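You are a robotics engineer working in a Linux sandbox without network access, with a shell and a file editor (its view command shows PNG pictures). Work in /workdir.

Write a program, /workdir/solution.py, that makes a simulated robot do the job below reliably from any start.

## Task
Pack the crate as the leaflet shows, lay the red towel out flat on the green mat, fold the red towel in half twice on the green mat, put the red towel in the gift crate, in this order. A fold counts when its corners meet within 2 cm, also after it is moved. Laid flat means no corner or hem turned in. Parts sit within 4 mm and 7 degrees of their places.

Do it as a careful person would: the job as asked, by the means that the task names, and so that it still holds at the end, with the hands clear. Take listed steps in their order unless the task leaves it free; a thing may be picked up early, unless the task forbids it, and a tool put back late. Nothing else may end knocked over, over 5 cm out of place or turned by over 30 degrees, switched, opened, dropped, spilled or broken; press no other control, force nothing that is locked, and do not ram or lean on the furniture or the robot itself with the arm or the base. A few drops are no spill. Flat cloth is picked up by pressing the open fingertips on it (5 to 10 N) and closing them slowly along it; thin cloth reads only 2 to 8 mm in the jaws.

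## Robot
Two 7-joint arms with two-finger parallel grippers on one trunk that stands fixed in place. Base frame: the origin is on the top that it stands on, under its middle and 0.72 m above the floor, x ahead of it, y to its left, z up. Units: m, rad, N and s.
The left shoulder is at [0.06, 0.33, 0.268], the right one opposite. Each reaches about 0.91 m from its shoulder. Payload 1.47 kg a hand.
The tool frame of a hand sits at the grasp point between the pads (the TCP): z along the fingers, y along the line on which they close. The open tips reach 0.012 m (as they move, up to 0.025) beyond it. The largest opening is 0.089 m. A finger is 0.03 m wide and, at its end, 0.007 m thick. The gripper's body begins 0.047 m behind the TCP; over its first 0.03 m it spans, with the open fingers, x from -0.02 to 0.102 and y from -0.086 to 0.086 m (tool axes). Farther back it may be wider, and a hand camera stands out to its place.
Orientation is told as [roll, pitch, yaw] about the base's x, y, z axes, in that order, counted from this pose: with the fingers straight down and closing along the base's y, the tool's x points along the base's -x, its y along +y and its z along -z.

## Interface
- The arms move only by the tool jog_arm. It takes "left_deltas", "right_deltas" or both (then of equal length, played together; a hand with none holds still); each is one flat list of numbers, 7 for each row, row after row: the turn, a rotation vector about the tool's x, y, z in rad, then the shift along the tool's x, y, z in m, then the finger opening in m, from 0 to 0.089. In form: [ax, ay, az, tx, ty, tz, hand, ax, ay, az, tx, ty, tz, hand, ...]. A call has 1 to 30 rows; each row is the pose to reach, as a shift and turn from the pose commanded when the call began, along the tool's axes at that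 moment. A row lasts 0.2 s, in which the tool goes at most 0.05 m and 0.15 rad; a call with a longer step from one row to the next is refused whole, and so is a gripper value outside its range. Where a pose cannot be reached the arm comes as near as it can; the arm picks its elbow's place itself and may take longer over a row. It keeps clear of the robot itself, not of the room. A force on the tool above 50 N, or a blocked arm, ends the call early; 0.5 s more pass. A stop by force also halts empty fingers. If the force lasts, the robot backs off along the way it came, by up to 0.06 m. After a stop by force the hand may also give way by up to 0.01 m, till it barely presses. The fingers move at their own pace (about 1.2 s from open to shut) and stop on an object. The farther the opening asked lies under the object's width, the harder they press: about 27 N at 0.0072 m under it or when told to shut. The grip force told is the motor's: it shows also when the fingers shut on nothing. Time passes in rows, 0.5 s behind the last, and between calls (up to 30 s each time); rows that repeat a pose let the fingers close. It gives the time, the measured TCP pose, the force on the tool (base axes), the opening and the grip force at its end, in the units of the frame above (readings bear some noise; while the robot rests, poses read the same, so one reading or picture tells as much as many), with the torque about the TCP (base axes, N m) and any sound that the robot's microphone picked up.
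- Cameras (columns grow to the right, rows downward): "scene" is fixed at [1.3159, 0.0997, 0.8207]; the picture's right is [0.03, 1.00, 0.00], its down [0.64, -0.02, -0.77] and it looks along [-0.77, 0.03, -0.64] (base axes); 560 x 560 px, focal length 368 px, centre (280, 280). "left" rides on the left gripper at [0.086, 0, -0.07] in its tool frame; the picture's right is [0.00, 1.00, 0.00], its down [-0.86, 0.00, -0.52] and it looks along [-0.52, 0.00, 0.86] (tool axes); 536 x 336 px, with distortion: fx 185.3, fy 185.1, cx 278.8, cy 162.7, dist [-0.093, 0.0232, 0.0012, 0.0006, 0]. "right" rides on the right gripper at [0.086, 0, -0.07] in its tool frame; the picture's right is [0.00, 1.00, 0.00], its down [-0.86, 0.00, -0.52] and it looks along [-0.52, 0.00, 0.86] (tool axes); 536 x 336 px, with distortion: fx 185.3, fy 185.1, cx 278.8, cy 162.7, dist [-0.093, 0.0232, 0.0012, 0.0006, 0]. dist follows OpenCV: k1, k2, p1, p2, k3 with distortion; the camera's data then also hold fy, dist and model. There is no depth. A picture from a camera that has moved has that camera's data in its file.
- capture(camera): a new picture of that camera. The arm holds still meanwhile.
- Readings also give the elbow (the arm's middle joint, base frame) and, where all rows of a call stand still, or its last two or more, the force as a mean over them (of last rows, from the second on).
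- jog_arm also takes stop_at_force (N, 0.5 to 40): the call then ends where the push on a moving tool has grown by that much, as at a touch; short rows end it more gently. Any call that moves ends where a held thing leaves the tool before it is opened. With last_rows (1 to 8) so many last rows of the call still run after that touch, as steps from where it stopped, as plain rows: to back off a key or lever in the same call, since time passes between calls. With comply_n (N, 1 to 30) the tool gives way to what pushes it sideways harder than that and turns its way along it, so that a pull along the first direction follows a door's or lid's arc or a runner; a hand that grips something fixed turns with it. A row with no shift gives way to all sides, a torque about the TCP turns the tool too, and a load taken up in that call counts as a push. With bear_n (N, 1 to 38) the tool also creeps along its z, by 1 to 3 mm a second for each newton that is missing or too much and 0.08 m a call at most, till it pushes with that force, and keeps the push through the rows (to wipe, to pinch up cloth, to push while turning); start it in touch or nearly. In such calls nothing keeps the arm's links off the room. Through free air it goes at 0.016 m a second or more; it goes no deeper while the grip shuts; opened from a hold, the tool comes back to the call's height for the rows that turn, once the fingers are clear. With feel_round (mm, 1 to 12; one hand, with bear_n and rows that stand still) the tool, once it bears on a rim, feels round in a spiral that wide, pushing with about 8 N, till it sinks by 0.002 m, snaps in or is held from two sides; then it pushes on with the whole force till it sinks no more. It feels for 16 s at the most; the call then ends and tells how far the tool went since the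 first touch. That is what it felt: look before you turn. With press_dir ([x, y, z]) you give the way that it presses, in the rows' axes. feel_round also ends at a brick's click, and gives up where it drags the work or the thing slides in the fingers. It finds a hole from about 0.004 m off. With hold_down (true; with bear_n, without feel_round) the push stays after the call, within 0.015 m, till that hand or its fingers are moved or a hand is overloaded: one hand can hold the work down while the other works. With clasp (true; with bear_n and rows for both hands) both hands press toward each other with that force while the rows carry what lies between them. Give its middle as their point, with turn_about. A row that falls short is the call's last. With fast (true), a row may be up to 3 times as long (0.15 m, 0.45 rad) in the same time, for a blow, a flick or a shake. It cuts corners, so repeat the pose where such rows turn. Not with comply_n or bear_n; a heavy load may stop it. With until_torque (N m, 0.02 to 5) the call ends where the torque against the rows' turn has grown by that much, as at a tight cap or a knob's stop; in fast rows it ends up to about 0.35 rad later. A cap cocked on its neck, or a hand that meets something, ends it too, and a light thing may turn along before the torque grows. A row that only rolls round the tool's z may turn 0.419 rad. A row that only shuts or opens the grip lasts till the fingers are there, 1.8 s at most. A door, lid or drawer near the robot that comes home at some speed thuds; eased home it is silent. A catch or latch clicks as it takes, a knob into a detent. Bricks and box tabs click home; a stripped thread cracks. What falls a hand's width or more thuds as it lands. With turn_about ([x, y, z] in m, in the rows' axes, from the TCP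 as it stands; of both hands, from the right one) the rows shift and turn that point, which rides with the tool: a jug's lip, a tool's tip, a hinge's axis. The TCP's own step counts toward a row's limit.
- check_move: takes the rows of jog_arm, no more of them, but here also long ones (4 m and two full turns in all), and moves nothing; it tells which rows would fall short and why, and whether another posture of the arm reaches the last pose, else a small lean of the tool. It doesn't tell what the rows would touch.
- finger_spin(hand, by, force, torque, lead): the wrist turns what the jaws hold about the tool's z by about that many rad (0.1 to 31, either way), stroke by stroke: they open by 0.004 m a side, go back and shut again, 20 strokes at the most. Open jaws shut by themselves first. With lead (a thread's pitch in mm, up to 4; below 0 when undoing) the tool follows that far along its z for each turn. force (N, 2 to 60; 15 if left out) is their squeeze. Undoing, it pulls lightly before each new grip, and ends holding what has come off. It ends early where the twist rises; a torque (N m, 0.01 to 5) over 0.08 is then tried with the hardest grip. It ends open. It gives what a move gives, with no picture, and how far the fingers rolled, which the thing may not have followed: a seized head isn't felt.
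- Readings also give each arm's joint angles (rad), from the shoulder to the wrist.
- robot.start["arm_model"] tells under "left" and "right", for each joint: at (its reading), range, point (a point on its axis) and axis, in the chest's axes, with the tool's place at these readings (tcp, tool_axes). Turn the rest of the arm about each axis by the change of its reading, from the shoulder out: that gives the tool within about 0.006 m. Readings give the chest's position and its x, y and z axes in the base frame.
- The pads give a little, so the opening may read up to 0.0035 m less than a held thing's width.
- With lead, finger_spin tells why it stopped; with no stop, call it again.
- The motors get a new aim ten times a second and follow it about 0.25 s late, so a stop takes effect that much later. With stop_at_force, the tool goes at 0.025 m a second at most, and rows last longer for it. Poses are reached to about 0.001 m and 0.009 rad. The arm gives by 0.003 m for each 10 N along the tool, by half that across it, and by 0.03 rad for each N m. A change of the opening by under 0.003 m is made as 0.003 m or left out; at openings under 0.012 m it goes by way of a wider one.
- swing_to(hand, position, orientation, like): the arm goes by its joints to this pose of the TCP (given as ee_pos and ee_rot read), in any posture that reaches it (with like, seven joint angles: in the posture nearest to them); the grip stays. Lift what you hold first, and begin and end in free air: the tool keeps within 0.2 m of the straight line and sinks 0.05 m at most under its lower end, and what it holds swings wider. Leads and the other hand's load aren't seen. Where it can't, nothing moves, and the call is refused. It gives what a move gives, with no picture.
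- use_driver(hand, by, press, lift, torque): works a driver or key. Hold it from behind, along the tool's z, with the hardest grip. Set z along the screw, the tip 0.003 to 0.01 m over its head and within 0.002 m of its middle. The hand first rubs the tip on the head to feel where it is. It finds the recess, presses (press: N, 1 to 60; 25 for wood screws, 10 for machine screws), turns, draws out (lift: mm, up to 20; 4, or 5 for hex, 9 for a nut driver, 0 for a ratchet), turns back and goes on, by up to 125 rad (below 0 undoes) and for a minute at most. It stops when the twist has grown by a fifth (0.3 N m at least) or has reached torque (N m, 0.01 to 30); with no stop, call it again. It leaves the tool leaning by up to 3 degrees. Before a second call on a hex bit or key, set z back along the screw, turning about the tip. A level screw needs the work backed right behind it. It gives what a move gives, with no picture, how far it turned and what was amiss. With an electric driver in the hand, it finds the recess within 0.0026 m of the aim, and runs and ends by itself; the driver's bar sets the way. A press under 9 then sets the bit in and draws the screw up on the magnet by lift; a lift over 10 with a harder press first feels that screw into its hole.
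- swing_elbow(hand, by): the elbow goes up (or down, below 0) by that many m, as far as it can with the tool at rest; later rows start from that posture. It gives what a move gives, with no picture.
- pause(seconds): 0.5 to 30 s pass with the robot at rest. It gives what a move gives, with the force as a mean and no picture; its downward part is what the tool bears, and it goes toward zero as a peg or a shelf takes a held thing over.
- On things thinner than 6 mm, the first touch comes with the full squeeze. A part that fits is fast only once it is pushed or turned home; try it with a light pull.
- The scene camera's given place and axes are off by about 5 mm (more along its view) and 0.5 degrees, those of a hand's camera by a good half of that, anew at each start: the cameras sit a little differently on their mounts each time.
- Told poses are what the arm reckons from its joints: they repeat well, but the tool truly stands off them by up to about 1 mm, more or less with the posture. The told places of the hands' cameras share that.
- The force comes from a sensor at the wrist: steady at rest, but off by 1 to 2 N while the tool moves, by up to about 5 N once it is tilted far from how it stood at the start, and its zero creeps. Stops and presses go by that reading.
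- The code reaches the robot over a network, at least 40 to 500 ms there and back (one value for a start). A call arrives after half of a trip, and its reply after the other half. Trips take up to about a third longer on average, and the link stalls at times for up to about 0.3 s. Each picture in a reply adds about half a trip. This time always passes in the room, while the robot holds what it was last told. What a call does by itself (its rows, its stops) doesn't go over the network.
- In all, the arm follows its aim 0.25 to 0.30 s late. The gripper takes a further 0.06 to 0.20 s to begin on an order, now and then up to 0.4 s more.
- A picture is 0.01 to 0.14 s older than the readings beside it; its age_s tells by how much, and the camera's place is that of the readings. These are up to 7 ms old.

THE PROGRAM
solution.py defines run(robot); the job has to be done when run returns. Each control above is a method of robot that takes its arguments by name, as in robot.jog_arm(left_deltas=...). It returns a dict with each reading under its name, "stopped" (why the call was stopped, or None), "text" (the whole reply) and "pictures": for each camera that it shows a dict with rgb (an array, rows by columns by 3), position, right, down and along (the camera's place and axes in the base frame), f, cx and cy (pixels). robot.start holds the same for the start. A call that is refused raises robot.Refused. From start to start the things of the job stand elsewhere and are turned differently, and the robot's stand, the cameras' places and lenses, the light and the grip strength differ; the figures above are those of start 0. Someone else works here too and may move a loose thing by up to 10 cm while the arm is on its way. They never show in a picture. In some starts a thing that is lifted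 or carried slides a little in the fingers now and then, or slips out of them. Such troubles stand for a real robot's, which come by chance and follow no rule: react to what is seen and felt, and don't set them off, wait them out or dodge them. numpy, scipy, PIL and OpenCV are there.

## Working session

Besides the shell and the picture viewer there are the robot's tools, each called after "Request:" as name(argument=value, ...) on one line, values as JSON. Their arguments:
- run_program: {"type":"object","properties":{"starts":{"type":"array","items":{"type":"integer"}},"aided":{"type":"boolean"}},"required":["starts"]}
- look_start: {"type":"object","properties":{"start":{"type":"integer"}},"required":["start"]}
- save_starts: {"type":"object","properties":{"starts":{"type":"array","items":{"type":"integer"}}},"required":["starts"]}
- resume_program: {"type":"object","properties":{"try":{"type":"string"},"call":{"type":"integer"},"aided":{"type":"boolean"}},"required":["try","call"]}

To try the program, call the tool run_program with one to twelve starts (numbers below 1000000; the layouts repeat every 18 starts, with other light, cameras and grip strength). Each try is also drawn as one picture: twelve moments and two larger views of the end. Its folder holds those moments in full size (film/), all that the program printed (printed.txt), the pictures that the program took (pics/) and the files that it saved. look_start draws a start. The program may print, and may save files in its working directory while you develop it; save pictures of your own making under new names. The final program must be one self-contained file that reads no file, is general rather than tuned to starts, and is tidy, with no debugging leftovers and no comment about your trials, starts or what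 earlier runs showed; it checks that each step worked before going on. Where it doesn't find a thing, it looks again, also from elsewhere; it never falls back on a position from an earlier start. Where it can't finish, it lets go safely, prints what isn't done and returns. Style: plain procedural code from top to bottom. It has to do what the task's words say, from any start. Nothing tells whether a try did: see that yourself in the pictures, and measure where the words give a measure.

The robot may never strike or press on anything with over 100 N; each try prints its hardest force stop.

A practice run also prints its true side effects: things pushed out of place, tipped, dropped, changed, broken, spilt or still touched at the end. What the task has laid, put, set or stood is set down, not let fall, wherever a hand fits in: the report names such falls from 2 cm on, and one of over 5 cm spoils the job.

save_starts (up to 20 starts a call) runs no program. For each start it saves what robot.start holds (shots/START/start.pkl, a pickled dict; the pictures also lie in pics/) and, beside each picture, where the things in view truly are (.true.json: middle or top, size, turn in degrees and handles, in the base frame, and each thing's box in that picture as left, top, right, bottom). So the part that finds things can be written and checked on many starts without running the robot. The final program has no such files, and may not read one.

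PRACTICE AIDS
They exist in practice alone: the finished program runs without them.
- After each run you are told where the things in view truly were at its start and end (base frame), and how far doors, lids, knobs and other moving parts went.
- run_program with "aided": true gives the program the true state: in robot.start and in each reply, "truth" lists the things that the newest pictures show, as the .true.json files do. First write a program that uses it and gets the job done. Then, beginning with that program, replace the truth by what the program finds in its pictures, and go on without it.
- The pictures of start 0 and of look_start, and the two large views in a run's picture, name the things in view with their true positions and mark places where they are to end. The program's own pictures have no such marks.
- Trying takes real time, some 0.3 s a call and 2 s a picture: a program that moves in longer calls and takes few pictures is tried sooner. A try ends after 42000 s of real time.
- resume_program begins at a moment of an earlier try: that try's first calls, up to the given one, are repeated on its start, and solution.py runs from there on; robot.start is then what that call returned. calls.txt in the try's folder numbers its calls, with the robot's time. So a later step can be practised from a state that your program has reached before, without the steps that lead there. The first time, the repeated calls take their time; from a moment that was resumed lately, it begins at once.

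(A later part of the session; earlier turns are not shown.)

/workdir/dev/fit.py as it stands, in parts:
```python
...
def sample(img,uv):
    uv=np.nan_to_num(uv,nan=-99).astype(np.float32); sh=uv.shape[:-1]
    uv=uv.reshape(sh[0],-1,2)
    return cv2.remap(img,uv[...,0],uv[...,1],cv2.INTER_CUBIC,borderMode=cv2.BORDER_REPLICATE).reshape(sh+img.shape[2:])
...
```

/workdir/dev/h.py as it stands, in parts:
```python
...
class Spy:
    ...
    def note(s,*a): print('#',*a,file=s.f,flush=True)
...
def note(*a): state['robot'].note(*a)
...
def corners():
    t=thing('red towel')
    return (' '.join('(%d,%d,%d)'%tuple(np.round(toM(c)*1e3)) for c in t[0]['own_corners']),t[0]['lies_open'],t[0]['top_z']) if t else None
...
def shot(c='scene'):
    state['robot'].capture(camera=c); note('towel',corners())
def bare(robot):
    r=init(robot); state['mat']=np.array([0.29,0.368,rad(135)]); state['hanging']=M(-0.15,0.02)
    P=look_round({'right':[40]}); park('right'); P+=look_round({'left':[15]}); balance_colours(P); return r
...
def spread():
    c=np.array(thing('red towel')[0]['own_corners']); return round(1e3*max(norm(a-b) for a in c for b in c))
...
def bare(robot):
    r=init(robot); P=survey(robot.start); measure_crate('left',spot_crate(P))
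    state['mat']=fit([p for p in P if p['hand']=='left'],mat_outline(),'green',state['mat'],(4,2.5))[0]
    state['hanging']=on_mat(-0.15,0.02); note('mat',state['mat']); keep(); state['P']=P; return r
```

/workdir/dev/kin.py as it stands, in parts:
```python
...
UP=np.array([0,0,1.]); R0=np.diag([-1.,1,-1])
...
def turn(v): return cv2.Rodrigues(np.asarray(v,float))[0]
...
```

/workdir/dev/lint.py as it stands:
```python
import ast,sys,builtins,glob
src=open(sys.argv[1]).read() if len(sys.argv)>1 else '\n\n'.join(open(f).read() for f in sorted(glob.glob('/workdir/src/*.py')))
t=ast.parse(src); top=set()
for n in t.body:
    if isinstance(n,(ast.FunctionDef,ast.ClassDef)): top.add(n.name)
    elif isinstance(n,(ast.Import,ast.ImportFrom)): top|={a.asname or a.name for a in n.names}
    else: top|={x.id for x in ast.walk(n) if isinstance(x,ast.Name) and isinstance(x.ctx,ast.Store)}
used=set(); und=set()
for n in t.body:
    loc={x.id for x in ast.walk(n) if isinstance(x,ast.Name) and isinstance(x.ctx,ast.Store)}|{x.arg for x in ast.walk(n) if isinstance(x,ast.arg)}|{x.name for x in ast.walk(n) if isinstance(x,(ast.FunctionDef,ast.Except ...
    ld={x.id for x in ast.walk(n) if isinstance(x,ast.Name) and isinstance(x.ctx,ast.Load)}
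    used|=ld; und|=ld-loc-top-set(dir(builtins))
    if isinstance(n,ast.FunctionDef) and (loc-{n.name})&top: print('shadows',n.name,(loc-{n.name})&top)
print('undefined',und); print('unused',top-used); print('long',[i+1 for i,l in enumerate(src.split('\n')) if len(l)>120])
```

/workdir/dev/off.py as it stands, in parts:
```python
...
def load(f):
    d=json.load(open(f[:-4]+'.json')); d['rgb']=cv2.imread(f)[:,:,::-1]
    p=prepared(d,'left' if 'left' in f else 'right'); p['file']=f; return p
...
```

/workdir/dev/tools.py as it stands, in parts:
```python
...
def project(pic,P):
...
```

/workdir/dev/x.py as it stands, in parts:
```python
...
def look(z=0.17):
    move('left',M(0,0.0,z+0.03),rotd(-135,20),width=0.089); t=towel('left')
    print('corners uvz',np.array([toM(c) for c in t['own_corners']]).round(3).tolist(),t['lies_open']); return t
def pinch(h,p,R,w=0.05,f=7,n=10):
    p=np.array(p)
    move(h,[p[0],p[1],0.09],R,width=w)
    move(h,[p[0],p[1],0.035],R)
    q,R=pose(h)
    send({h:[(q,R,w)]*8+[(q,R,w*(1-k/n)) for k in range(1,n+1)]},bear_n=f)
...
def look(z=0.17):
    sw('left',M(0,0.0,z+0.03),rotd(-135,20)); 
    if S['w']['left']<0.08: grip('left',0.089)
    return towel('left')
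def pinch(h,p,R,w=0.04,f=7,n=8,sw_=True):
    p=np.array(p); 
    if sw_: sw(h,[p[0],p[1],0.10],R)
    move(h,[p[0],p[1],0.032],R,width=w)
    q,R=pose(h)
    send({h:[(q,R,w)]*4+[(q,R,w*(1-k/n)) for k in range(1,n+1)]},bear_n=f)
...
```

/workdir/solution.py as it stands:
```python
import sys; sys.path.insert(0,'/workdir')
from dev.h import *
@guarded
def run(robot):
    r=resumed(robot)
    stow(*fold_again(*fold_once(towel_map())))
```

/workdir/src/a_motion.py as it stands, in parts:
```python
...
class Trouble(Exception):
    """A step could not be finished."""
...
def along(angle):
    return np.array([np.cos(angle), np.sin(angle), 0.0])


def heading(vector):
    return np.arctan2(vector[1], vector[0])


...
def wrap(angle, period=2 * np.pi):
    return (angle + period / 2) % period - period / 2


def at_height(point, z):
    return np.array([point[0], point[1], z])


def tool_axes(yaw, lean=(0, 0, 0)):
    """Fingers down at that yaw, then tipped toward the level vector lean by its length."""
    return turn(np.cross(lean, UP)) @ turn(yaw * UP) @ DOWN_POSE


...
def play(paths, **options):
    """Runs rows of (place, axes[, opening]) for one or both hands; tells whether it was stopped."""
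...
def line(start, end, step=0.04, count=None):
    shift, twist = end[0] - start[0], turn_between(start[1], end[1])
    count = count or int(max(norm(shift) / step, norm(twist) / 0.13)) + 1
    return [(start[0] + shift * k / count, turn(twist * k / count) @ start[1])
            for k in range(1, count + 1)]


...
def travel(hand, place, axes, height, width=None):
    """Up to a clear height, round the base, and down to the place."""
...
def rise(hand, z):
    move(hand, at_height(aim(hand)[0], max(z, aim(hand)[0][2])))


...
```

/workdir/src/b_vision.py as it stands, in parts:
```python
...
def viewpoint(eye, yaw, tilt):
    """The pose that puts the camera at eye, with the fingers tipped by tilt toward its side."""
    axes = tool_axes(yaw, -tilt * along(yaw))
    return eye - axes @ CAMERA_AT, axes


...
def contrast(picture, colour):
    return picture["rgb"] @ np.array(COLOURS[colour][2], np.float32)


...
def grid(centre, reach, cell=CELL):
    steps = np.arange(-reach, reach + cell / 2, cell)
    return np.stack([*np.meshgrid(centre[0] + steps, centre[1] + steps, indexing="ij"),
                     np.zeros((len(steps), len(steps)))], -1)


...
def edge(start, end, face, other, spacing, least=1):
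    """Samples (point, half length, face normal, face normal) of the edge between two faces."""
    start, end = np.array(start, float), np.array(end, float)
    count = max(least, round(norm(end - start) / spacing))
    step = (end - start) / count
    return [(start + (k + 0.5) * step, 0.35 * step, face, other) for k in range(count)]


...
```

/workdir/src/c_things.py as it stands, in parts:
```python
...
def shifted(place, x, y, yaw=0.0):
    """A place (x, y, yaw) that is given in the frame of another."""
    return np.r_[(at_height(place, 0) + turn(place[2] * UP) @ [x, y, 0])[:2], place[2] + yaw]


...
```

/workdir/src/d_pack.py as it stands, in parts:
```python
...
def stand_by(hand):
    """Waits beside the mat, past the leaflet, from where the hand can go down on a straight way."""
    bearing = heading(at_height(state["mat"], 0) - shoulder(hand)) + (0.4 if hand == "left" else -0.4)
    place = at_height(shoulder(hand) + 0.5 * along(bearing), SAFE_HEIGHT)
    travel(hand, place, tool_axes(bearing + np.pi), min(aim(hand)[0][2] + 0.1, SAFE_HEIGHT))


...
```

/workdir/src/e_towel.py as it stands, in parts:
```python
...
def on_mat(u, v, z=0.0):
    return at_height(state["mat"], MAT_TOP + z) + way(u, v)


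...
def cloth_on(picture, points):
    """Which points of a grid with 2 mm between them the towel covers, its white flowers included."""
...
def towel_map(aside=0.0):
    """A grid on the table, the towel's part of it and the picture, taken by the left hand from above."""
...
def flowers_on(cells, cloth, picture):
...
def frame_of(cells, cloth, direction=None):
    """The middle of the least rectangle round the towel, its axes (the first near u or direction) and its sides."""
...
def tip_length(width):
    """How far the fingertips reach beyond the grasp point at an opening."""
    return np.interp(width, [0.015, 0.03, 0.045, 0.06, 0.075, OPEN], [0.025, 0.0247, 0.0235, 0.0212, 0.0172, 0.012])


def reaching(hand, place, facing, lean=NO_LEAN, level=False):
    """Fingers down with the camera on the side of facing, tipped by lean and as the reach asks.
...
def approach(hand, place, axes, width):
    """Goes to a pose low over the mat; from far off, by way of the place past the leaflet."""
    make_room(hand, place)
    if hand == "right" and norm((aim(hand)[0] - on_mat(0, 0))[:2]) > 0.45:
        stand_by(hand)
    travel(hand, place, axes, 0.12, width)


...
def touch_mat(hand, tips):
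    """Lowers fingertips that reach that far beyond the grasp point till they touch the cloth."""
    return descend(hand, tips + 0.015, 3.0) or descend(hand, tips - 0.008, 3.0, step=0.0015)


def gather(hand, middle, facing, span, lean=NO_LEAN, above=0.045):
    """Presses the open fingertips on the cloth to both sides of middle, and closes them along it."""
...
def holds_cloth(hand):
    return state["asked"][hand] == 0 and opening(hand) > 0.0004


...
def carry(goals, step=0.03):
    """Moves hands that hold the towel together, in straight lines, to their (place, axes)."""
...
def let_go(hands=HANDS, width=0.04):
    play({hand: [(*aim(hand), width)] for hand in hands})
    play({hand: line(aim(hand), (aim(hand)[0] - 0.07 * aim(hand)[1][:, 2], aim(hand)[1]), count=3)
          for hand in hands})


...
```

```bash
cd /workdir && cat src/d_pack.py; cat runs/025_start1/solution.py | head -60
```

```text
# ---------------------------------------------------------------- looking round

LOOK_HEIGHT, CARRY_HEIGHT = 0.34, 0.19


def look_round(bearings):
    pictures = []
    for hand, angles in bearings.items():
        for bearing in np.radians(angles):
            place = at_height(shoulder(hand) + 0.4 * along(bearing), LOOK_HEIGHT)
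            travel(hand, place, tool_axes(bearing + np.pi, 0.6 * along(bearing)), LOOK_HEIGHT, OPEN)
            pictures.append(look(hand))
    return pictures


def park(hand):
    bearing = np.radians(75 if hand == "left" else -15)
    travel(hand, at_height(shoulder(hand) + 0.33 * along(bearing), SAFE_HEIGHT),
           tool_axes(bearing + np.pi), SAFE_HEIGHT)


def stand_by(hand):
    """Waits beside the mat, past the leaflet, from where the hand can go down on a straight way."""
    bearing = heading(at_height(state["mat"], 0) - shoulder(hand)) + (0.4 if hand == "left" else -0.4)
    place = at_height(shoulder(hand) + 0.5 * along(bearing), SAFE_HEIGHT)
    travel(hand, place, tool_axes(bearing + np.pi), min(aim(hand)[0][2] + 0.1, SAFE_HEIGHT))


def views_round(hand, place, z, height):
    """Pictures of a place from its four sides, as far as the arm reaches them."""
    yaws = sorted(place[2] + np.pi / 2 * np.arange(4),
                  key=lambda yaw: (yaw - heading(at_height(place, 0) - shoulder(hand))) % (2 * np.pi))
    pictures = []
    for yaw, eye_z, aside in zip(yaws, z + np.array([0.0, 0.03, -0.02, 0.01]), (0.05, -0.05, 0.05, -0.05)):
        view = viewpoint(at_height(place, eye_z) + aside * along(yaw + np.pi / 2), yaw, 0.35)
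        if wrist_turn(hand, view[0], yaw) < 2.7 and can_reach(hand, *view):
            travel(hand, *view, height, OPEN)
            pictures.append(look(hand))
    return pictures


def survey(start):
    """Looks over the table with both hands, finds the mat, and gives the pictures."""
    pictures = [prepared(start["pictures"][hand], hand) for hand in HANDS]
    pictures += look_round({"right": [20]})
    park("right")
    pictures += look_round({"left": [-30, 15, 60, 105]})
    mat = spot_mat(pictures)
    if mat is None:
        raise Trouble("the green mat was not found")
    mat[2] += np.pi * (along(mat[2] - np.pi / 2)[:2] @ mat[:2] < 0)
    state["mat"] = mat
    return balance_colours(pictures)


def measure_crate(hand, guess):
    """Finds which way round the crate stands and, on its edges, how the hand's camera sits."""
    pictures = views_round(hand, guess, 0.25, 0.15)
    outline = crate_outline()
    guesses = [shifted(guess, 0, y, yaw) for yaw in (0, np.pi) for y in (-0.012, 0, 0.012)]
    place = best_fit(pictures[:1], outline, "wood", guesses, (9, 5, 3, 2))[0]
    place = fit(pictures, outline, "wood", place, (9, 7))[0]
    place = fit(pictures, outline, "wood", place, (8, 6, 4), calibrate=True)[0]
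    place = best_fit(pictures, outline, "wood", [place, shifted(place, 0, 0, np.pi)], (2, 1.5))[0]
    place, share = fit(pictures, outline, "wood", place, (3, 2, 1.5), calibrate=True)
    note("crate", place, share, state["mount"][hand] * 1e3, len(pictures))
    if share < 0.6:
        raise Trouble("the crate was not found")
    state["crate"] = place


# ---------------------------------------------------------------- boards

GRIP_DEPTH = 0.002      # of the grasp point under a board's top edge
PLAY = 0.00075          # of a board in its slot, to each side


def grip_offset(name):
    """How far from a board's middle it is taken, so that its near end stays in the camera's view."""
    return max(0.0, BOARDS[name][1] / 2 - 0.092)


def refine_board(pictures, name, guess):
    guesses = [shifted(guess, x, 0) for x in (0, -0.01, 0.01)]
    place, share = best_fit(pictures, board_outline(name, RACK_TOP), BOARDS[name][0], guesses, (7, 4, 2.5, 1.5))
    note(name, place, share)
    return place


def measure_boards(hand, guess):
    """Looks at the rack from close by. Each place's yaw points to the short dividers' notches."""
    pictures = views_round(hand, guess, 0.26, CARRY_HEIGHT)
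    area = (guess, 0.25)
    long = refine_board(pictures, "long divider", spot_boards(pictures, "long divider", area)[0])
    shorts = [refine_board(pictures, "first short divider", place)
              for place in spot_boards(pictures, "first short divider", area, [long[2]], 2)]
    for place in shorts:
        notch = [np.array([[at_height(shifted(place, x, 0), z) for z in (0.012, 0.018, 0.024)]])
                 for x in (0.034, -0.034)]
        ahead, behind = (sum(sample(contrast(picture, "yellow"), project(picture, points)).sum()
                             for picture in pictures) for points in notch)
        note("notch", ahead, behind)
        place[2] += np.pi * (ahead > behind)
    middle = np.r_[np.mean(shorts, 0)[:2], shorts[0][2]]
    greeting = refine_board(pictures, "greeting board", shifted(middle, 0.11, 0, np.pi / 2))
    state["places"].update(zip(BOARDS, (long, *shorts, greeting)))


def place_in_crate(name):
    return shifted(state["crate"], *PLACES[name])


def follow_crate(hand):
    """Measures the crate from where the hand is; if it has been moved, finds it again from above."""
    picture = look(hand)
    place, share = fit([picture], crate_outline(), "wood", state["crate"], (7, 5, 3, 2, 1.5))
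    note("crate", place * 1e3, round(share, 2))
    if share > 0.5:
        state["crate"] = place
        return picture
    raise Trouble("the crate was lost")


def board_yaws(hand, name):
    """The yaws for taking a board and for putting it in that turn the wrist least."""
    source, goal = state["places"][name], place_in_crate(name)
    pairs = [(source[2] + a, goal[2] + b) for a in (0, np.pi) for b in (0, np.pi) if a == b or "short" not in name]
    return min(pairs, key=lambda pair: max(wrist_turn(hand, at_height(place, 0), yaw)
                                           for place, yaw in zip((source, goal), pair)))


def take_board(hand, name, yaw):
    colour, _, height = BOARDS[name]
    top, place = RACK_TOP + height, state["places"][name]
    travel(hand, at_height(place, top + 0.045) - grip_offset(name) * along(yaw), tool_axes(yaw),
           CARRY_HEIGHT, 0.025)
    place, share = fit([look(hand)], board_outline(name, RACK_TOP), colour, place, (4, 2.5, 1.5))
    note(name, place, share)
    yaw += wrap(place[2] - yaw, np.pi)
    move(hand, at_height(place, top + 0.03) - grip_offset(name) * along(yaw), tool_axes(yaw))
    if descend(hand, top - GRIP_DEPTH, 4.0):
        raise Trouble(f"the fingers met something at the {name}")
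    set_fingers(hand, 0.0)


def held_frame(picture):
    """The frame of a held board's top, from the place of its middle along the tool's x."""
    axes = picture["told"][1] @ CAMERA_AXES.T
    place = picture["told"][0] - axes @ CAMERA_AT

    def frame(hold):
        return place + axes @ [hold[0], 0, -GRIP_DEPTH], axes @ DOWN_POSE
    return frame


def grip_pose(place, hold, z):
    """The hand's pose that brings the middle of a held board over a place (x, y, yaw)."""
    return at_height(place, z) + hold * along(place[2]), tool_axes(place[2])


def entering(gaps, softness):
    """The chance of each end to enter its slot, for a board that is off by (along, across, skew)."""
    ends = np.array([-1, 1])
    lengthwise, across = gaps[..., :1] * ends, np.abs(gaps[..., 1:2] + gaps[..., 2:] * ends)
    return expit((PLAY - lengthwise) / softness) * expit((PLAY - across) / softness)


def slide_in(hand, name, place, hold):
    """Lowers a held board to the crate's floor. Each end that catches tells where its slot is not."""
    _, length, height = BOARDS[name]
    foot = height - GRIP_DEPTH
    slots = state["chance"].normal(size=(500, 3)) * [0.0007, 0.0007, 0.0004 if name in DIVIDERS else 0.0001]
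    suits, belief = entering(slots[:, None] - slots, 0.0003).prod(-1), np.ones(len(slots))
    z = aim(hand)[0][2] - 0.006
    for _ in range(25):
        x, y, skew = slots[np.argmax(suits @ belief)]
        play({hand: [(at_height(aim(hand)[0], z + 0.003), aim(hand)[1]),
                     grip_pose(shifted(place, x, y, 2 * skew / length), hold, z + 0.003)]})
        unloaded = wrench(hand)
        descend(hand, FLOOR + foot - 0.004, 1.8, step=0.0015)
        tcp, axes = pose(hand)
        z = tcp[2]
        off = (tcp + axes @ [hold, 0, foot] - at_height(place, 0)) @ turn(place[2] * UP)
        off[2] = wrap(yaw_and_lean(axes)[0] - place[2]) * length / 2
        if z - foot < FLOOR + 0.012:
            note("IN", name, round(z - foot, 4), off * 1e3)
            return True
        move(hand, aim(hand)[0] - 0.002 * UP, step=0.001)
        push, torque = (wrench(hand) - unloaded) @ axes
        if push[2] < -1.0:
            contact = hold - (foot * push[0] - torque[1]) / push[2]
            caught = contact * np.array([-1, 1]) > -0.27 * length
            belief *= (1 - 0.95 * caught * entering(off - slots, 0.00015)).prod(-1)
            note("foot", round(z - foot, 4), off * 1e3, round(push[2], 1), round(contact, 3))
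    return False


def put_board(hand, name, yaw):
    colour, _, height = BOARDS[name]
    hold, z = -grip_offset(name), FLOOR + 0.05 + 0.012 + height - GRIP_DEPTH

    def goal():
        place = place_in_crate(name)
        return np.r_[place[:2], yaw + wrap(place[2] - yaw, np.pi)]

    travel(hand, *grip_pose(goal(), hold, z), CARRY_HEIGHT)
    picture = follow_crate(hand)
    (seen,), share = fit([picture], board_outline(name, -height), colour, [hold], (6, 3, 1.5), held_frame(picture))
    note("hold", round(seen * 1e3, 2), round(share, 2), [(t["centre"], t["tilt"], t["foot_top_z"]) for t in thing(name.replace("first ", "").replace("second ", ""))], pose(hand)[0])
    hold = seen if name in DIVIDERS else hold
    if not slide_in(hand, name, goal(), hold):
        raise Trouble(f"the {name} did not go in")
    set_fingers(hand, 0.012)
    rise(hand, z)


# ---------------------------------------------------------------- tins

TIN_GRIP_DEPTH = 0.004


def leaning(yaw, lean):
    """Fingers down, tipped toward the camera's side, so that the hand's body stays high."""
    return tool_axes(yaw, -lean * along(yaw))


def tin_grip(hand, name):
    """A yaw and lean that reach a tin and keep the open fingers off its neighbours."""
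    place = at_height(state["places"][name], TINS[name][1] - TIN_GRIP_DEPTH)
    others = [at_height(other, place[2]) for key, other in state["places"].items() if key != name]
    out = place - shoulder(hand)

    def cost(grip):
        tips = [place + side * 0.05 * along(grip[0] + np.pi / 2) for side in (-1, 1)]
        room = min([0.075] + [norm(tip - other) for tip in tips for other in others])
        return grip[1] + 0.1 * wrist_turn(hand, place, grip[0]) - 40 * room

    grips = [(heading(out) + np.pi + aside, lean) for aside in np.radians(np.arange(-90, 91, 15))
             for lean in (0.0, 0.2, 0.4, 0.6) if norm(out[:2]) < 0.7 + 0.27 * lean * np.cos(aside)]
    for yaw, lean in sorted(grips, key=cost)[:12]:
        if can_reach(hand, place, leaning(yaw, lean)):
            return yaw, lean
    raise Trouble(f"the {name} is out of reach")


def take_tin(hand, name):
    colour, height = TINS[name]
    yaw, lean = tin_grip(hand, name)
    axes, place = leaning(yaw, lean), state["places"][name]
    travel(hand, at_height(place, height) - 0.07 * axes[:, 2], axes, CARRY_HEIGHT, OPEN)
    picture = look(hand)
    place, share = fit([picture], tin_outline(name, 0.0), colour, place[:2], (14, 8, 4, 2), round_frame)
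    note(name, place, share, yaw, lean, thing(name))
    grip = at_height(place, height - TIN_GRIP_DEPTH)
    move(hand, grip - 0.04 * axes[:, 2], width=0.075)
    if move(hand, grip, step=0.005, stop_at_force=4.0):
        raise Trouble(f"the fingers met something at the {name}")
    set_fingers(hand, TIN_WIDTH - 0.008)
    del state["places"][name]
    return lean


def round_frame(place):
    return at_height(place, 0), np.eye(3)


def put_tin(hand, name, lean):
    colour, height = TINS[name]
    seated = FLOOR + height - TIN_GRIP_DEPTH
    goal = at_height(place_in_crate(name), seated)
    yaws = sorted(state["crate"][2] + np.pi / 2 * np.arange(4), key=lambda yaw: wrist_turn(hand, goal, yaw))
    yaw = next(yaw for yaw in yaws if can_reach(hand, goal, leaning(yaw, lean)))
    axes = leaning(yaw, lean)
    travel(hand, goal + 0.07 * UP, axes, CARRY_HEIGHT)
    picture = follow_crate(hand)
    tcp = held_frame(picture)(np.zeros(3))[0]
    place, share = fit([picture], tin_outline(name, tcp[2] - GRIP_DEPTH + TIN_GRIP_DEPTH - height), colour, tcp[:2], (6, 3, 2), round_frame)
    note(name, "held", (place - tcp[:2]) * 1e3, share, yaw, thing(name))
    goal = at_height(place_in_crate(name), seated)
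    move(hand, goal + 0.06 * UP)
    descend(hand, seated - 0.004, 3.0, step=0.003)
    set_fingers(hand, TIN_WIDTH + 0.006)
    rise(hand, seated + 0.06)
import sys; sys.path.insert(0,'/workdir')
from dev.h import *
def run(robot):
    r=init(robot); h='left'
    P=[prepared(robot.start['pictures'][k],k) for k in HANDS]+look_round({'right':[20]}); park('right')
    P+=look_round({'left':[-30,15,60,105]})
    state['mat']=spot_mat(P); P=balance_colours(P)
    for n in TINS: state['places'][n]=spot_tin(P,n,((0.5,0.0),0.45))
    measure_crate(h,spot_crate(P))
    name='long divider'; g=spot_boards(P,name)[0]; sh=spot_boards(P,'first short divider',(g,0.2),[g[2]],2)
    measure_boards(h,np.r_[(g[:2]+np.mean(sh,0)[:2])/2,g[2]])
    for name in PLACES:
        if name in BOARDS:
            a,b=board_yaws(h,name); take_board(h,name,a); del state['places'][name]; put_board(h,name,b)
        else: put_tin(h,name,take_tin(h,name))
    views_round(h,state['crate'],0.27,0.2)
    pickle.dump({k:state[k] for k in('crate','mount','gains','mat','places')},open('state.pkl','wb'))
    park(h)
```

```bash
cd /workdir && for r in 086 087 088 089 090 091 092 093 094 095 096 097 098; do echo "== $r"; grep '^#' runs/${r}_start13/log.txt | grep -v 'strip\|drawn\|hem\|tent' | cut -c1-150 | tail -11; done
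```

```text
== 086
# hangs ('(41,-37,53) (38,-38,39) (37,-41,40) (45,-66,56)', 0.09, 0.188)
# map ('(14,23,2) (16,1,1) (18,2,2) (11,9,16)', 0.26, 0.027)
# folded (-95,35,0) [-0.0027  0.005 ] 1.0 [0.0068 0.004  0.0072 0.0038] 21
# patted ('(14,23,2) (16,1,1) (18,1,2) (11,8,15)', 0.26, 0.027) 22
# gathered left (-6,13,0) 0.0048 28.0
# held ('(4,10,10) (8,4,20) (13,4,44) (-8,15,59)', 0.22, 0.062) 51
# towel ('(288,136,277) (289,129,287) (294,127,311) (278,145,325)', 0.12, 0.328)
# towel ('(289,135,206) (291,129,217) (296,127,241) (279,144,255)', 0.12, 0.258)
# stowed ('(477,10,3) (470,-1,14) (476,-6,36) (477,12,44)', 0.25, 0.048) 41
# in crate (392,74,0) (385,64,-3) [0.1885 0.1412]
# patted ('(485,18,3) (476,1,3) (473,-4,7) (483,9,23)', 0.25, 0.034) 25
== 087
# gathered right (-198,16,0) 0.0036 27.4
# hangs ('(-73,142,43) (-68,144,41) (-67,144,44) (-54,122,50)', 0.09, 0.184)
# map ('(-44,99,3) (-41,99,3) (-37,97,2) (-38,86,1)', 0.26, 0.023)
# folded (-66,-16,0) [ 0.0012 -0.0007] 0.995 14
# gathered left (-42,74,0) 0.006 17.2
# held ('(-42,95,38) (-43,90,26) (-40,87,19) (-41,74,18)', 0.21, 0.062) 29
# towel ('(477,123,308) (482,129,291) (484,133,284) (492,141,284)', 0.11, 0.322)
# towel ('(477,123,238) (483,129,221) (484,133,215) (492,141,214)', 0.12, 0.253)
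# stowed ('(292,2,18) (298,1,14) (301,1,7) (320,6,3)', 0.24, 0.041) 32
# in crate (380,79,0) (385,64,-3) [0.1917 0.1313]
# patted ('(296,-7,4) (300,-6,3) (299,-2,3) (325,0,3)', 0.25, 0.031) 31
== 088
# towel ('(-8,153,2) (-11,153,1) (-11,-120,1) (-8,-122,2)', 0.5, 0.016)
# [-0.4 -1.5  3.8]
# towel ('(-8,153,2) (-11,153,1) (-11,-121,1) (-7,-120,11)', 0.51, 0.016)
# towel ('(-8,153,2) (-11,153,1) (-11,-121,1) (-7,-122,2)', 0.5, 0.016)
# [ 0.1 -1.3  3.6]
# towel ('(-8,153,2) (-11,153,1) (-11,-122,1) (-7,-120,11)', 0.5, 0.016)
# towel ('(-8,153,2) (-11,153,1) (-11,-121,0) (-6,-120,1)', 0.5, 0.016)
# [-1.2 -6.4 16. ]
# towel ('(-8,153,2) (-11,153,1) (-11,-122,1) (-7,-120,11)', 0.5, 0.016)
# towel ('(-8,153,2) (-11,153,1) (-11,-122,1) (-7,-120,11)', 0.5, 0.016)
== 089
# hangs ('(-77,148,43) (-68,154,40) (-69,151,41) (-61,124,50)', 0.11, 0.183)
# map ('(-47,103,6) (-40,106,5) (-35,101,4) (-38,92,1)', 0.26, 0.026)
# folded (-69,-10,0) [-0.0017  0.0035] 0.993 15
# towel ('(-47,103,6) (-40,106,5) (-35,101,4) (-38,92,1)', 0.26, 0.026)
# gathered left (-44,80,0) 0.006 28.1
# held ('(-45,102,50) (-45,98,24) (-41,96,23) (-40,86,11)', 0.22, 0.057) 43
# towel ('(283,-8,60) (287,-8,35) (288,-8,33) (291,4,20)', 0.2, 0.066)
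# towel ('(292,1,45) (296,1,19) (297,1,17) (301,13,5)', 0.21, 0.052)
# stowed ('(275,-1,30) (286,-7,3) (293,-6,8) (296,16,3)', 0.24, 0.039) 38
# in crate (378,59,0) (385,64,-3) [0.1913 0.1363]
# patted ('(270,1,5) (280,-11,3) (295,-9,4) (294,17,3)', 0.26, 0.029) 32
== 090
# towel ('(-87,138,6) (-86,140,4) (-82,137,3) (-81,126,1)', 0.25, 0.031)
# touched 0.008800000000000002 ('(-86,136,6) (-86,140,4) (-82,137,3) (-81,126,1)', 0.26, 0.032)
# towel ('(-83,131,6) (-86,140,6) (-82,137,4) (-81,126,1)', 0.25, 0.028)
# held 0.0112 25.4 ('(-83,131,6) (-86,140,6) (-82,137,4) (-81,126,1)', 0.25, 0.03) 16
# towel ('(-90,88,93) (-71,121,2) (-67,112,1) (-70,100,93)', 0.13, 0.233)
# 98
# towel ('(342,-33,90) (409,105,3) (372,116,3) (308,-21,97)', 0.16, 0.231)
# 187
# towel ('(325,32,21) (415,132,3) (375,149,2) (310,32,3)', 0.19, 0.057)
# 145
# stowed ('(322,30,21) (414,133,3) (376,146,3) (309,30,3)', 0.21, 0.054) 147
== 091
# touched 0.008115642718469401 ('(-86,137,7) (-85,144,6) (-83,141,3) (-86,126,1)', 0.26, 0.025)
# [[ 0.7535 -1.1968  5.4   ]
# towel ('(-66,128,18) (-65,129,11) (-66,125,8) (-72,116,0)', 0.24, 0.028)
# [[ 0.0931  3.5681  4.9   ]
# held 0.012 26.1 ('(-60,125,21) (-61,124,19) (-61,122,15) (-74,112,1)', 0.24, 0.032) 28
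# towel ('(-71,-7,288) (-91,41,12) (-93,39,1) (-19,40,46)', 0.14, 0.295)
# towel ('(465,141,291) (489,209,-52) (558,221,-145) (462,101,49)', 0.13, 0.307)
# towel ('(281,26,21) (396,215,-119) (474,245,-191) (344,165,41)', 0.21, 0.06)
# 360
# stowed ('(311,24,3) (378,211,-143) (442,227,-231) (322,170,32)', 0.19, 0.059) 336
# patted ('(315,23,3) (376,211,-145) (439,226,-233) (320,171,31)', 0.18, 0.06) 335
== 092
# gathered right (-198,16,0) 0.0024 6.3
# hangs ('(-129,176,42) (-122,183,41) (-126,175,41) (-109,158,48)', 0.11, 0.183)
# map ('(-88,140,6) (-81,148,5) (-81,142,3) (-78,132,1)', 0.26, 0.027)
# folded (-82,28,0) [-0.0037  0.0035] 0.993 16
# gathered left (-167,-7,0) 0.0044 27.7
# held ('(-107,124,5) (-100,133,4) (-95,132,3) (-85,127,1)', 0.21, 0.065) 23
# towel ('(-49,78,181) (-54,74,165) (-52,73,151) (-32,43,144)', 0.11, 0.32)
# towel ('(270,109,184) (281,101,174) (283,107,160) (286,147,151)', 0.11, 0.33)
# towel ('(270,110,114) (281,103,105) (283,109,90) (285,148,81)', 0.11, 0.261)
# towel ('(301,64,30) (292,62,16) (284,60,18) (293,136,3)', 0.15, 0.161)
# stowed ('(323,-2,6) (311,-4,5) (306,2,5) (370,129,3)', 0.23, 0.045) 146
== 093
# FAILED Trouble('the right arm could not go where it was sent') [('run', 7), ('pinch', 1102), ('gather', 1081), ('approach', 1056)]
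== 094
# uncurled ('(8,133,1) (-9,151,1) (-16,-124,1) (-11,-141,13)', 0.52, 0.02)
# gathered left (-18,16,0) 0.002 28.4
# top only ('(18,109,1) (-9,151,1) (-8,-117,5) (-1,-112,13)', 0.5, 0.057)
# released ('(17,112,1) (-9,151,1) (-8,-117,5) (-1,-114,12)', 0.5, 0.031)
# gathered left (-21,16,0) 0.0027 20.0
# top only ('(24,82,1) (-9,151,1) (-5,-115,5) (6,-91,11)', 0.49, 0.074)
# released ('(25,84,1) (-9,151,1) (-6,-115,5) (4,-93,11)', 0.49, 0.03)
# gathered left (-22,16,0) 0.0024 27.9
# top only ('(23,59,1) (-9,151,1) (-6,-115,5) (5,-84,11)', 0.49, 0.059)
# released ('(26,76,1) (-9,151,1) (-6,-115,5) (4,-86,11)', 0.49, 0.031)
# FAILED Trouble('the lower layer was not caught') [('run', 13), ('fold_again', 1577), ('pinch_open_end', 1564)]
== 095
# gathered left (-19,16,0) 0.0032 27.7
# gathered right (-198,16,0) 0.002 27.8
# hangs ('(-132,172,42) (-124,180,39) (-128,170,40) (-110,153,46)', 0.11, 0.185)
# map ('(-85,139,6) (-79,148,4) (-79,140,3) (-76,132,1)', 0.26, 0.036)
# folded (-82,27,0) [0.     0.0048] 0.97 17
# gathered left (-171,-10,0) 0.002 28.1
# held ('(-85,139,6) (-79,148,4) (-79,140,3) (-76,132,1)', 0.25, 0.052) 17
# towel ('(223,15,1) (255,57,-1) (232,-38,144) (267,0,121)', 0.11, 0.315)
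# towel ('(223,18,1) (238,58,5) (230,-43,75) (288,-13,52)', 0.16, 0.246)
# towel ('(230,16,4) (242,49,6) (312,-15,35) (303,19,6)', 0.26, 0.144)
# stowed ('(247,-8,43) (253,30,56) (368,74,27) (347,70,5)', 0.4, 0.059) 147
== 096
# map ('(184,156,1) (-214,161,1) (-209,-110,12) (180,-113,11)', 0.99, 0.015)
# gathered left (-16,137,0) 0.0024 28.2
# gathered right (-16,-87,0) 0.0024 27.8
# hangs ('(-3,154,30) (-7,161,30) (2,-103,34) (44,-107,42)', 0.09, 0.233)
# map ('(-13,170,1) (-26,173,1) (-8,-103,1) (-6,-104,13)', 0.5, 0.021)
# folded (-107,31,0) [0.0001 0.0021] 0.997 278
# gathered left (-26,38,0) 0.0008 27.8
# FAILED Trouble('the lower layer was not caught') [('run', 6), ('fold_again', 1571), ('pinch_open_end', 1557)]
== 097
# folded (-80,26,0) [-0.0013  0.005 ] 0.989 18
# gathered left (-81,-68,0) 0.0048 28.5
# held ('(-81,129,6) (-78,135,4) (-74,129,2) (-67,125,1)', 0.21, 0.058) 15
# towel ('(-86,153,151) (-98,144,134) (-96,140,137) (-74,95,120)', 0.12, 0.316)
# towel ('(561,179,163) (549,190,146) (547,189,149) (511,135,133)', 0.12, 0.329)
# ('(562,179,103) (549,190,86) (547,189,89) (511,134,74)', 0.12, 0.269)
# towel ('(530,158,73) (518,169,55) (516,168,59) (479,115,43)', 0.12, 0.238)
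# towel ('(502,137,40) (488,137,6) (475,141,3) (419,79,10)', 0.14, 0.15)
# ('(471,119,3) (463,136,9) (453,137,5) (414,62,3)', 0.21, 0.062)
# ('(461,116,4) (455,134,9) (445,134,5) (409,56,3)', 0.21, 0.056)
# stowed ('(457,116,5) (452,132,9) (441,133,5) (408,52,3)', 0.24, 0.045) 92
== 098
# folded (-89,26,0) [-0.0022  0.0044] 0.993 13
# gathered left (-90,119,0) 0.0068 11.7
# held ('(-92,137,45) (-95,136,35) (-95,132,32) (-97,114,5)', 0.21, 0.059) 47
# towel ('(331,28,337) (334,30,328) (330,32,324) (317,25,295)', 0.11, 0.346)
# towel ('(330,28,237) (333,29,228) (330,31,224) (316,25,194)', 0.12, 0.246)
# towel ('(404,78,158) (407,81,149) (405,83,145) (394,78,114)', 0.14, 0.166)
# ('(473,125,71) (477,128,63) (476,131,59) (468,132,26)', 0.2, 0.076) 46
# ('(464,120,48) (469,124,40) (466,128,34) (460,129,5)', 0.21, 0.053) 44
# stowed ('(466,91,73) (482,141,24) (472,149,14) (470,132,3)', 0.24, 0.085) 83
# pressed ('(489,95,17) (494,143,7) (491,150,11) (466,135,3)', 0.26, 0.035) 55
# patted ('(488,98,17) (494,144,7) (491,151,10) (466,135,3)', 0.26, 0.035) 54
```

```bash
cd /workdir && python - <<'E'
import json,glob
f=sorted(glob.glob('shots/13/pics/*.true.json'))[0]
for t in json.load(open(f)) if isinstance(json.load(open(f)),list) else json.load(open(f))['things']:
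    if 'towel' in t['name'] or 'mat' in t['name'] or 'crate' in t['name']: print(t)
E
tail -40 runs/098_start13/calls.txt | cut -c1-160; ls runs/098_start13 runs/098_start13/pics | tail -30
```

```text
{'name': 'red towel', 'centre': [0.269, 0.386, 0.025], 'corners': [[0.214, 0.485, 0.054], [0.181, 0.463, 0.009], [0.3, 0.282, 0.017], [0.372, 0.354, 0.007]], 'top_z': 0.071, 'own_corners': [[0.279, 0.375, 0.004], [0.181, 0.463, 0.009], [0.311, 0.311, 0.047], [0.346, 0.314, 0.004]], 'lies_open': 0.2, 'box': [129, -13, 235, 109]}
{'name': 'green mat', 'top': [0.29, 0.368, 0.003], 'size': [0.456, 0.346], 'yaw': 135.0}
{'name': 'gift crate leaflet', 'centre': [0.409, -0.148, 0.133], 'size': [0.42, 0.193, 0.265], 'yaw': 136.0, 'tilt': 0, 'foot_top_z': [0.0, 0.265], 'box': [-9, 57, 39, 201]}
297 552.3 s jog_arm
298 556.0 s jog_arm
299 563.1 s jog_arm
300 564.0 s swing_elbow
301 564.1 s capture
302 566.8 s jog_arm
303 568.8 s swing_elbow
304 570.7 s jog_arm
305 573.5 s jog_arm
306 579.2 s jog_arm
307 580.0 s jog_arm
308 585.7 s jog_arm
309 586.6 s jog_arm
310 592.2 s jog_arm
311 593.1 s jog_arm
312 596.8 s jog_arm
313 598.5 s swing_elbow
314 601.7 s jog_arm
315 603.0 s swing_elbow
316 604.6 s pause
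317 604.8 s capture
318 606.9 s jog_arm
319 607.0 s capture
320 610.0 s jog_arm
321 610.1 s capture
322 613.5 s jog_arm
323 615.4 s jog_arm
324 616.8 s jog_arm
325 619.2 s jog_arm
326 621.8 s jog_arm
327 623.6 s swing_elbow
328 623.7 s capture
329 625.6 s jog_arm
330 626.5 s jog_arm
331 628.0 s swing_to
332 630.2 s jog_arm
333 633.0 s jog_arm
334 634.1 s jog_arm
335 636.8 s jog_arm
336 636.9 s capture
printed.txt
solution.py

runs/098_start13/pics:
254_left.json
254_left.png
257_left.json
257_left.png
289_left.json
289_left.png
298_left.json
298_left.png
306_left.json
306_left.png
310_left.json
310_left.png
319_left.json
319_left.png
347_left.json
347_left.png
364_scene.json
364_scene.png
366_scene.json
366_scene.png
368_scene.json
368_scene.png
375_left.json
375_left.png
383_left.json
383_left.png
```

```bash
cd /workdir && mkdir -p bak/098 && cp src/*.py bak/098/ && cat > src/f_fold.py <<'E'
# ---------------------------------------------------------------- folding it and putting it away

STRIP = 0.008           # of the lower layer, which the first fold leaves bare


def drape(direction, end, forth, path):
    """Lifts the line that the hands hold, so that the two halves hang together, and trails them down.

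    The hands turn till their line has that direction, and go forth to the end. Each step of the path
    gives the way that is left, the height, how each hand leans forth, and the speed.
    """
    held = {hand: aim(hand) for hand in HANDS}
    half = at_height(held["left"][0] - held["right"][0], 0) / 2
    twist = turn(wrap(heading(direction) - heading(half)) * UP)
    for number, (far, z, leans, step) in enumerate(path):
        carry({hand: (end - far * forth + z * UP + side * twist @ half,
                      turn(lean * np.cross(forth, UP)) @ twist @ held[hand][1])
               for hand, side, lean in zip(HANDS, (1, -1), leans)}, step)
        if number == 1:
            state["now"] = state["robot"].pause(seconds=1.5)
        note("drape", far, z, corners())
        if number in (1, 3): shot()
    let_go(width=0.028)
    stand_by("right")


def measure_fold(size, direction, aside):
    """The map and frame of the folded towel; too large an outline tells that its corners have not met."""
    view = cells, cloth, _ = towel_map(aside)
    frame = middle, _, sides = frame_of(cells, cloth, direction)
    note("folded", mm(middle), sides - size, round(cloth.sum() * MAP_CELL ** 2 / sides.prod(), 3), spread())
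    if np.abs(sides - size).max() > 0.02:
        raise Trouble("the corners of the fold do not meet")
    return view, frame


def hem_near(cells, cloth, place, out):
    """Where the towel ends on the line through a place."""
    beyond, aside = np.moveaxis((cells - place) @ np.c_[out, np.cross(UP, out)], -1, 0)
    band = (np.abs(aside) < 0.025) & (np.abs(beyond) < 0.016)
    return place + (cloth[band].mean() - 0.5) * 0.032 * out


def end_pattern(view, middle, axes, sides):
    """Where the flowers on top lie from the middle of the towel's far edge."""
    spots = (flowers_on(*view) - hem_near(*view[:2], middle + sides[0] / 2 * axes[0], axes[0])) @ axes.T
    return spots[(np.abs(spots - (-0.05, 0)) < (0.04, 0.06)).all(1)]


def draw_back(place, out, far):
    """Presses the open fingertips on the top layer and slides it that far against the way out."""
    approach("left", at_height(place, 0.06), reaching("left", at_height(place, 0.03), out), 0.08)
    touch_mat("left", tip_length(0.08))
    start = aim("left")
    end = (start[0] - far * out, start[1])
    play({"left": [start] * 2 + line(start, end, 0.003) + [end] * 2}, bear_n=4.0)
    rise("left", 0.07)
    note("drawn", corners())


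def fold_once(view):
    """Folds the long hems onto each other on the far side, with a narrow strip of the lower one bare."""
    middle, axes, sides = frame_of(*view[:2], way(0, 1))
    flat = end_pattern(view, middle, axes, sides)
    for hand, inward in zip(HANDS, (axes[1], -axes[1])):
        pinch(hand, middle - (sides[1] / 2 - 0.025) * inward, inward, 0.042)
    drape(way(1, 0.06), on_mat(-0.018, -0.035), way(0.06, -1), (
        (0.12, 0.14, (-0.3, -0.45), 0.03), (0.17, 0.19, (-0.5, -0.65), 0.03), (0.175, 0.16, (-0.5, -0.65), 0.03),
        (0.11, 0.115, (-0.3, -0.5), 0.015), (0.035, 0.04, (0.2, -0.2), 0.02), (0.0, 0.036, (0.4, -0.1), 0.006)))
    for _ in range(4):
        view, (middle, axes, sides) = measure_fold(TOWEL[::-1] / (2, 1), way(0, 1), 0.0)
        back, aside = (flat[:, None] - end_pattern(view, middle, axes, sides)).reshape(-1, 2).T
        strips = back[(np.abs(aside) < 0.008) & (np.abs(back - STRIP) < PITCH / 2)]
        note("strip", np.round(np.sort(strips) * 1e3, 1))
        if len(strips) < 3:
            break
        lacking = STRIP - np.median(strips)
        if -0.004 < lacking < 0.0015:
            return middle, axes, sides
        draw_back(middle + 0.01 * axes[0], axes[0], 1.3 * lacking + np.copysign(0.002, lacking))
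    raise Trouble("the long hems do not lie on each other")


def pinch_edge(hand, place, out, facing, span, depth, lean):
    """Pinches an edge with fingers that lean in over it, so that only their corners touch, at that depth."""
    gather(hand, place - (depth + 0.015 * np.cos(lean)) * out, facing, span, lean=-lean * out)


def pinch_open_edge(middle, axes, sides):
    """Fingers only pick up the layer that they touch, so they come down on the bare strip of the lower one."""
    out, lean = axes[0], 0.55
    hem = middle + sides[0] / 2 * out
    travel("left", at_height(hem, 0.1), tool_axes(heading(-out), -0.2 * out), 0.1, 0.06)
    cells = grid(hem, 0.05, MAP_CELL) + (MAT_TOP + 0.001) * UP
    seen = hem_near(cells, cloth_on(look("left"), cells), hem, out)
    note("hem", mm(hem), mm(seen))
    pinch_edge("left", seen, out, out, 0.045, 0.003, lean)
    rise("left", 0.07)
    note("tent", corners())
    picture = look("left")
    under = np.median(sample(contrast(picture, "green"), project(picture, grid(seen - 0.02 * out, 0.004, MAP_CELL))))
    note("under", under)
    if not holds_cloth("left"):
        raise Trouble("the lower layer was not caught")


def fold_again(middle, axes, sides):
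    """Folds the short hems onto each other, to the right."""
    pinch_open_edge(middle, axes, sides)
    pinch_edge("right", middle - sides[0] / 2 * axes[0], -axes[0], axes[0], 0.05, 0.005, 0.35)
    forth = way(0.95, -0.3)
    drape(way(0.3, 0.95), on_mat(0.01, 0.01), forth, (
        (0.13, 0.17, (0, 0), 0.03), (0.225, 0.25, (0, 0), 0.03), (0.23, 0.22, (0, 0), 0.03), (0.165, 0.17, (0, 0), 0.015),
        (0.035, 0.042, (-0.15, -0.15), 0.02), (0.0, 0.038, (-0.2, -0.2), 0.006)))
    return measure_fold(TOWEL / 2, forth, -0.1)[1]


def stow(middle, axes, sides):
    """Draws the folded towel by its last fold over the crate's wall, into the large compartment."""
    pinch_edge("left", middle + sides[0] / 2 * axes[0], axes[0], -axes[0], 0.05, 0.006, 0.45)
    note("held", corners(), spread())
    end = at_height(shifted(state["crate"], 0.026 - HALF_WIDTH, (HALF_DEPTH + SIDE_GROOVES_Y) / 2), 0)
    forth = -along(state["crate"][2])
    for far, z, lean, step in ((0.36, 0.075, 0.2, 0.015), (0.24, 0.11, 0.0, 0.015), (0.15, 0.11, 0.0, 0.012),
                               (0.07, 0.09, 0.1, 0.01), (0.015, 0.05, 0.3, 0.008), (0.0, 0.038, 0.4, 0.005)):
        carry({"left": (end - far * forth + z * UP, tool_axes(heading(forth), -lean * forth))}, step)
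        note(far, corners(), spread())
        state["robot"].capture(camera="scene")
    let_go(["left"], 0.035)
    note("stowed", corners(), spread())
    travel("left", *viewpoint(end - 0.12 * forth + 0.2 * UP, heading(way(0, -1)), 0.4), 0.1, OPEN); look("left")
E
python dev/lint.py; cat dev/kin.py | head -50
```

```text
undefined {'spread', 'mm', 'note', 'thing', 'shot', 'corners'}
unused {'take_board', 'measure_boards', 'measure_crate', 'spot_crate', 'spot_tin', 'board_yaws', 'survey', 'take_tin', 'stow', 'fold_once', 'lay_out', 'fold_again', 'put_tin', 'put_board'}
long [815, 883, 1310, 1591]
import numpy as np, cv2
UP=np.array([0,0,1.]); R0=np.diag([-1.,1,-1])
ARM={}
def turn(v): return cv2.Rodrigues(np.asarray(v,float))[0]
def rotvec(R):
    from scipy.spatial.transform import Rotation
    return Rotation.from_matrix(R).as_rotvec()
def load_arms(start):
    chest=np.array(start['chest position'])
    for h in('left','right'):
        m=start['arm_model'][h]
        ARM[h]=dict(at=np.array(m['at']),rng=np.array(m['range']),pt=np.array(m['point'])+chest,ax=np.array([a/np.linalg.norm(a) for a in np.array(m['axis'])]),
                    tcp=np.array(m['tcp'])+chest,R=np.array(m['tool_axes']).T)
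def fk(h,q):
    m=ARM[h]; R=np.eye(3); t=np.zeros(3); P=np.empty((7,3)); A=np.empty((7,3))
    for i in range(7):
        P[i]=R@m['pt'][i]+t; A[i]=R@m['ax'][i]
        R=R@turn(m['ax'][i]*(q[i]-m['at'][i])); t=P[i]-R@m['pt'][i]
    return R@m['tcp']+t,R@m['R'],P,A
def ik(h,p,R,q,keep=1.0,iters=40):
    m=ARM[h]; q=np.array(q,float)
    for _ in range(iters):
        t,Rt,P,A=fk(h,q)
        e=np.r_[p-t,0.3*cv2.Rodrigues(R@Rt.T)[0].ravel(),-0.02*keep*q[2]]
        J=np.vstack([np.cross(A,t-P).T,0.3*A.T,[0,0,0.02*keep,0,0,0,0]])
        d=np.linalg.solve(J.T@J+1e-4*np.eye(7),J.T@e)
        q+=d*min(1,0.4/np.abs(d).max()) if np.abs(d).max()>0 else 0
        q[:6]=np.clip(q[:6],m['rng'][:6,0]+.02,m['rng'][:6,1]-.02)
        if np.abs(d).max()<2e-3: break
    return q,np.linalg.norm(e[:6])
def posture(h,p,R):
    s=ARM[h]['pt'][0]; w=p-0.247*R[:,2]-s
    head=np.arctan2(w[1],w[0]); sg=np.sign(ARM[h]['ax'][0,2])
    q=np.array([sg*head,0.0,0,1.9,0,1.2,0])
    Rt=fk(h,q)[1]; A=fk(h,q)[3]
    x=R[:,0]-np.dot(R[:,0],A[6])*A[6]
    q[6]=np.arctan2(np.cross(Rt[:,0],x)@A[6],Rt[:,0]@x)
    q,e=ik(h,p,R,q)
    q[6]=(q[6]+np.pi)%(2*np.pi)-np.pi
    return q,e
```

Request:
resume_program(try="079_start13", call=214, aided=true)

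```text
start 13: the program ran to its end; ended at 442 s after 23 calls; force stops 0; side effects: gc towel is still touched; picture: runs/099_start13/film.png
truly, at the start (base frame, m): long divider middle [0.544, 0.056, 0.031], turned -135.0 degrees; short divider middle [0.47, 0.067, 0.031], turned -135.0 degrees; short divider middle [0.428, 0.11, 0.031], turned -135.0 degrees; greeting board middle [0.527, 0.166, 0.049], turned 135.0 degrees; tea tin middle [0.661, 0.059, 0.035], turned -73.0 degrees; candle tin middle [0.694, 0.203, 0.031], turned -126.0 degrees; cocoa tin middle [0.61, 0.27, 0.033], turned -108.0 degrees; red towel middle [0.269, 0.386, 0.025], its own corners [[0.279, 0.375, 0.004], [0.181, 0.463, 0.009], [0.311, 0.311, 0.047], [0.346, 0.314, 0.004]], 20% lying open; green mat top [0.29, 0.368, 0.003], turned 135.0 degrees; gift crate leaflet middle [0.409, -0.148, 0.133], turned 136.0 degrees
truly, at the end (base frame, m): long divider middle [0.544, 0.056, 0.031], turned -135.0 degrees; short divider middle [0.47, 0.067, 0.031], turned -135.0 degrees; short divider middle [0.428, 0.11, 0.031], turned -135.0 degrees; greeting board middle [0.527, 0.166, 0.049], turned 135.0 degrees; tea tin middle [0.661, 0.059, 0.035], turned -73.0 degrees; candle tin middle [0.694, 0.203, 0.031], turned -126.0 degrees; cocoa tin middle [0.61, 0.27, 0.033], turned -108.0 degrees; red towel middle [0.449, 0.42, 0.055], its own corners [[0.341, 0.569, 0.007], [0.592, 0.333, 0.07], [0.554, 0.288, 0.061], [0.322, 0.543, 0.004]], 28% lying open; green mat top [0.29, 0.368, 0.003], turned 135.0 degrees; gift crate top [0.064, 0.686, 0.005], turned 135.0 degrees; gift crate middle [0.032, 0.654, 0.021], turned 135.0 degrees
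```

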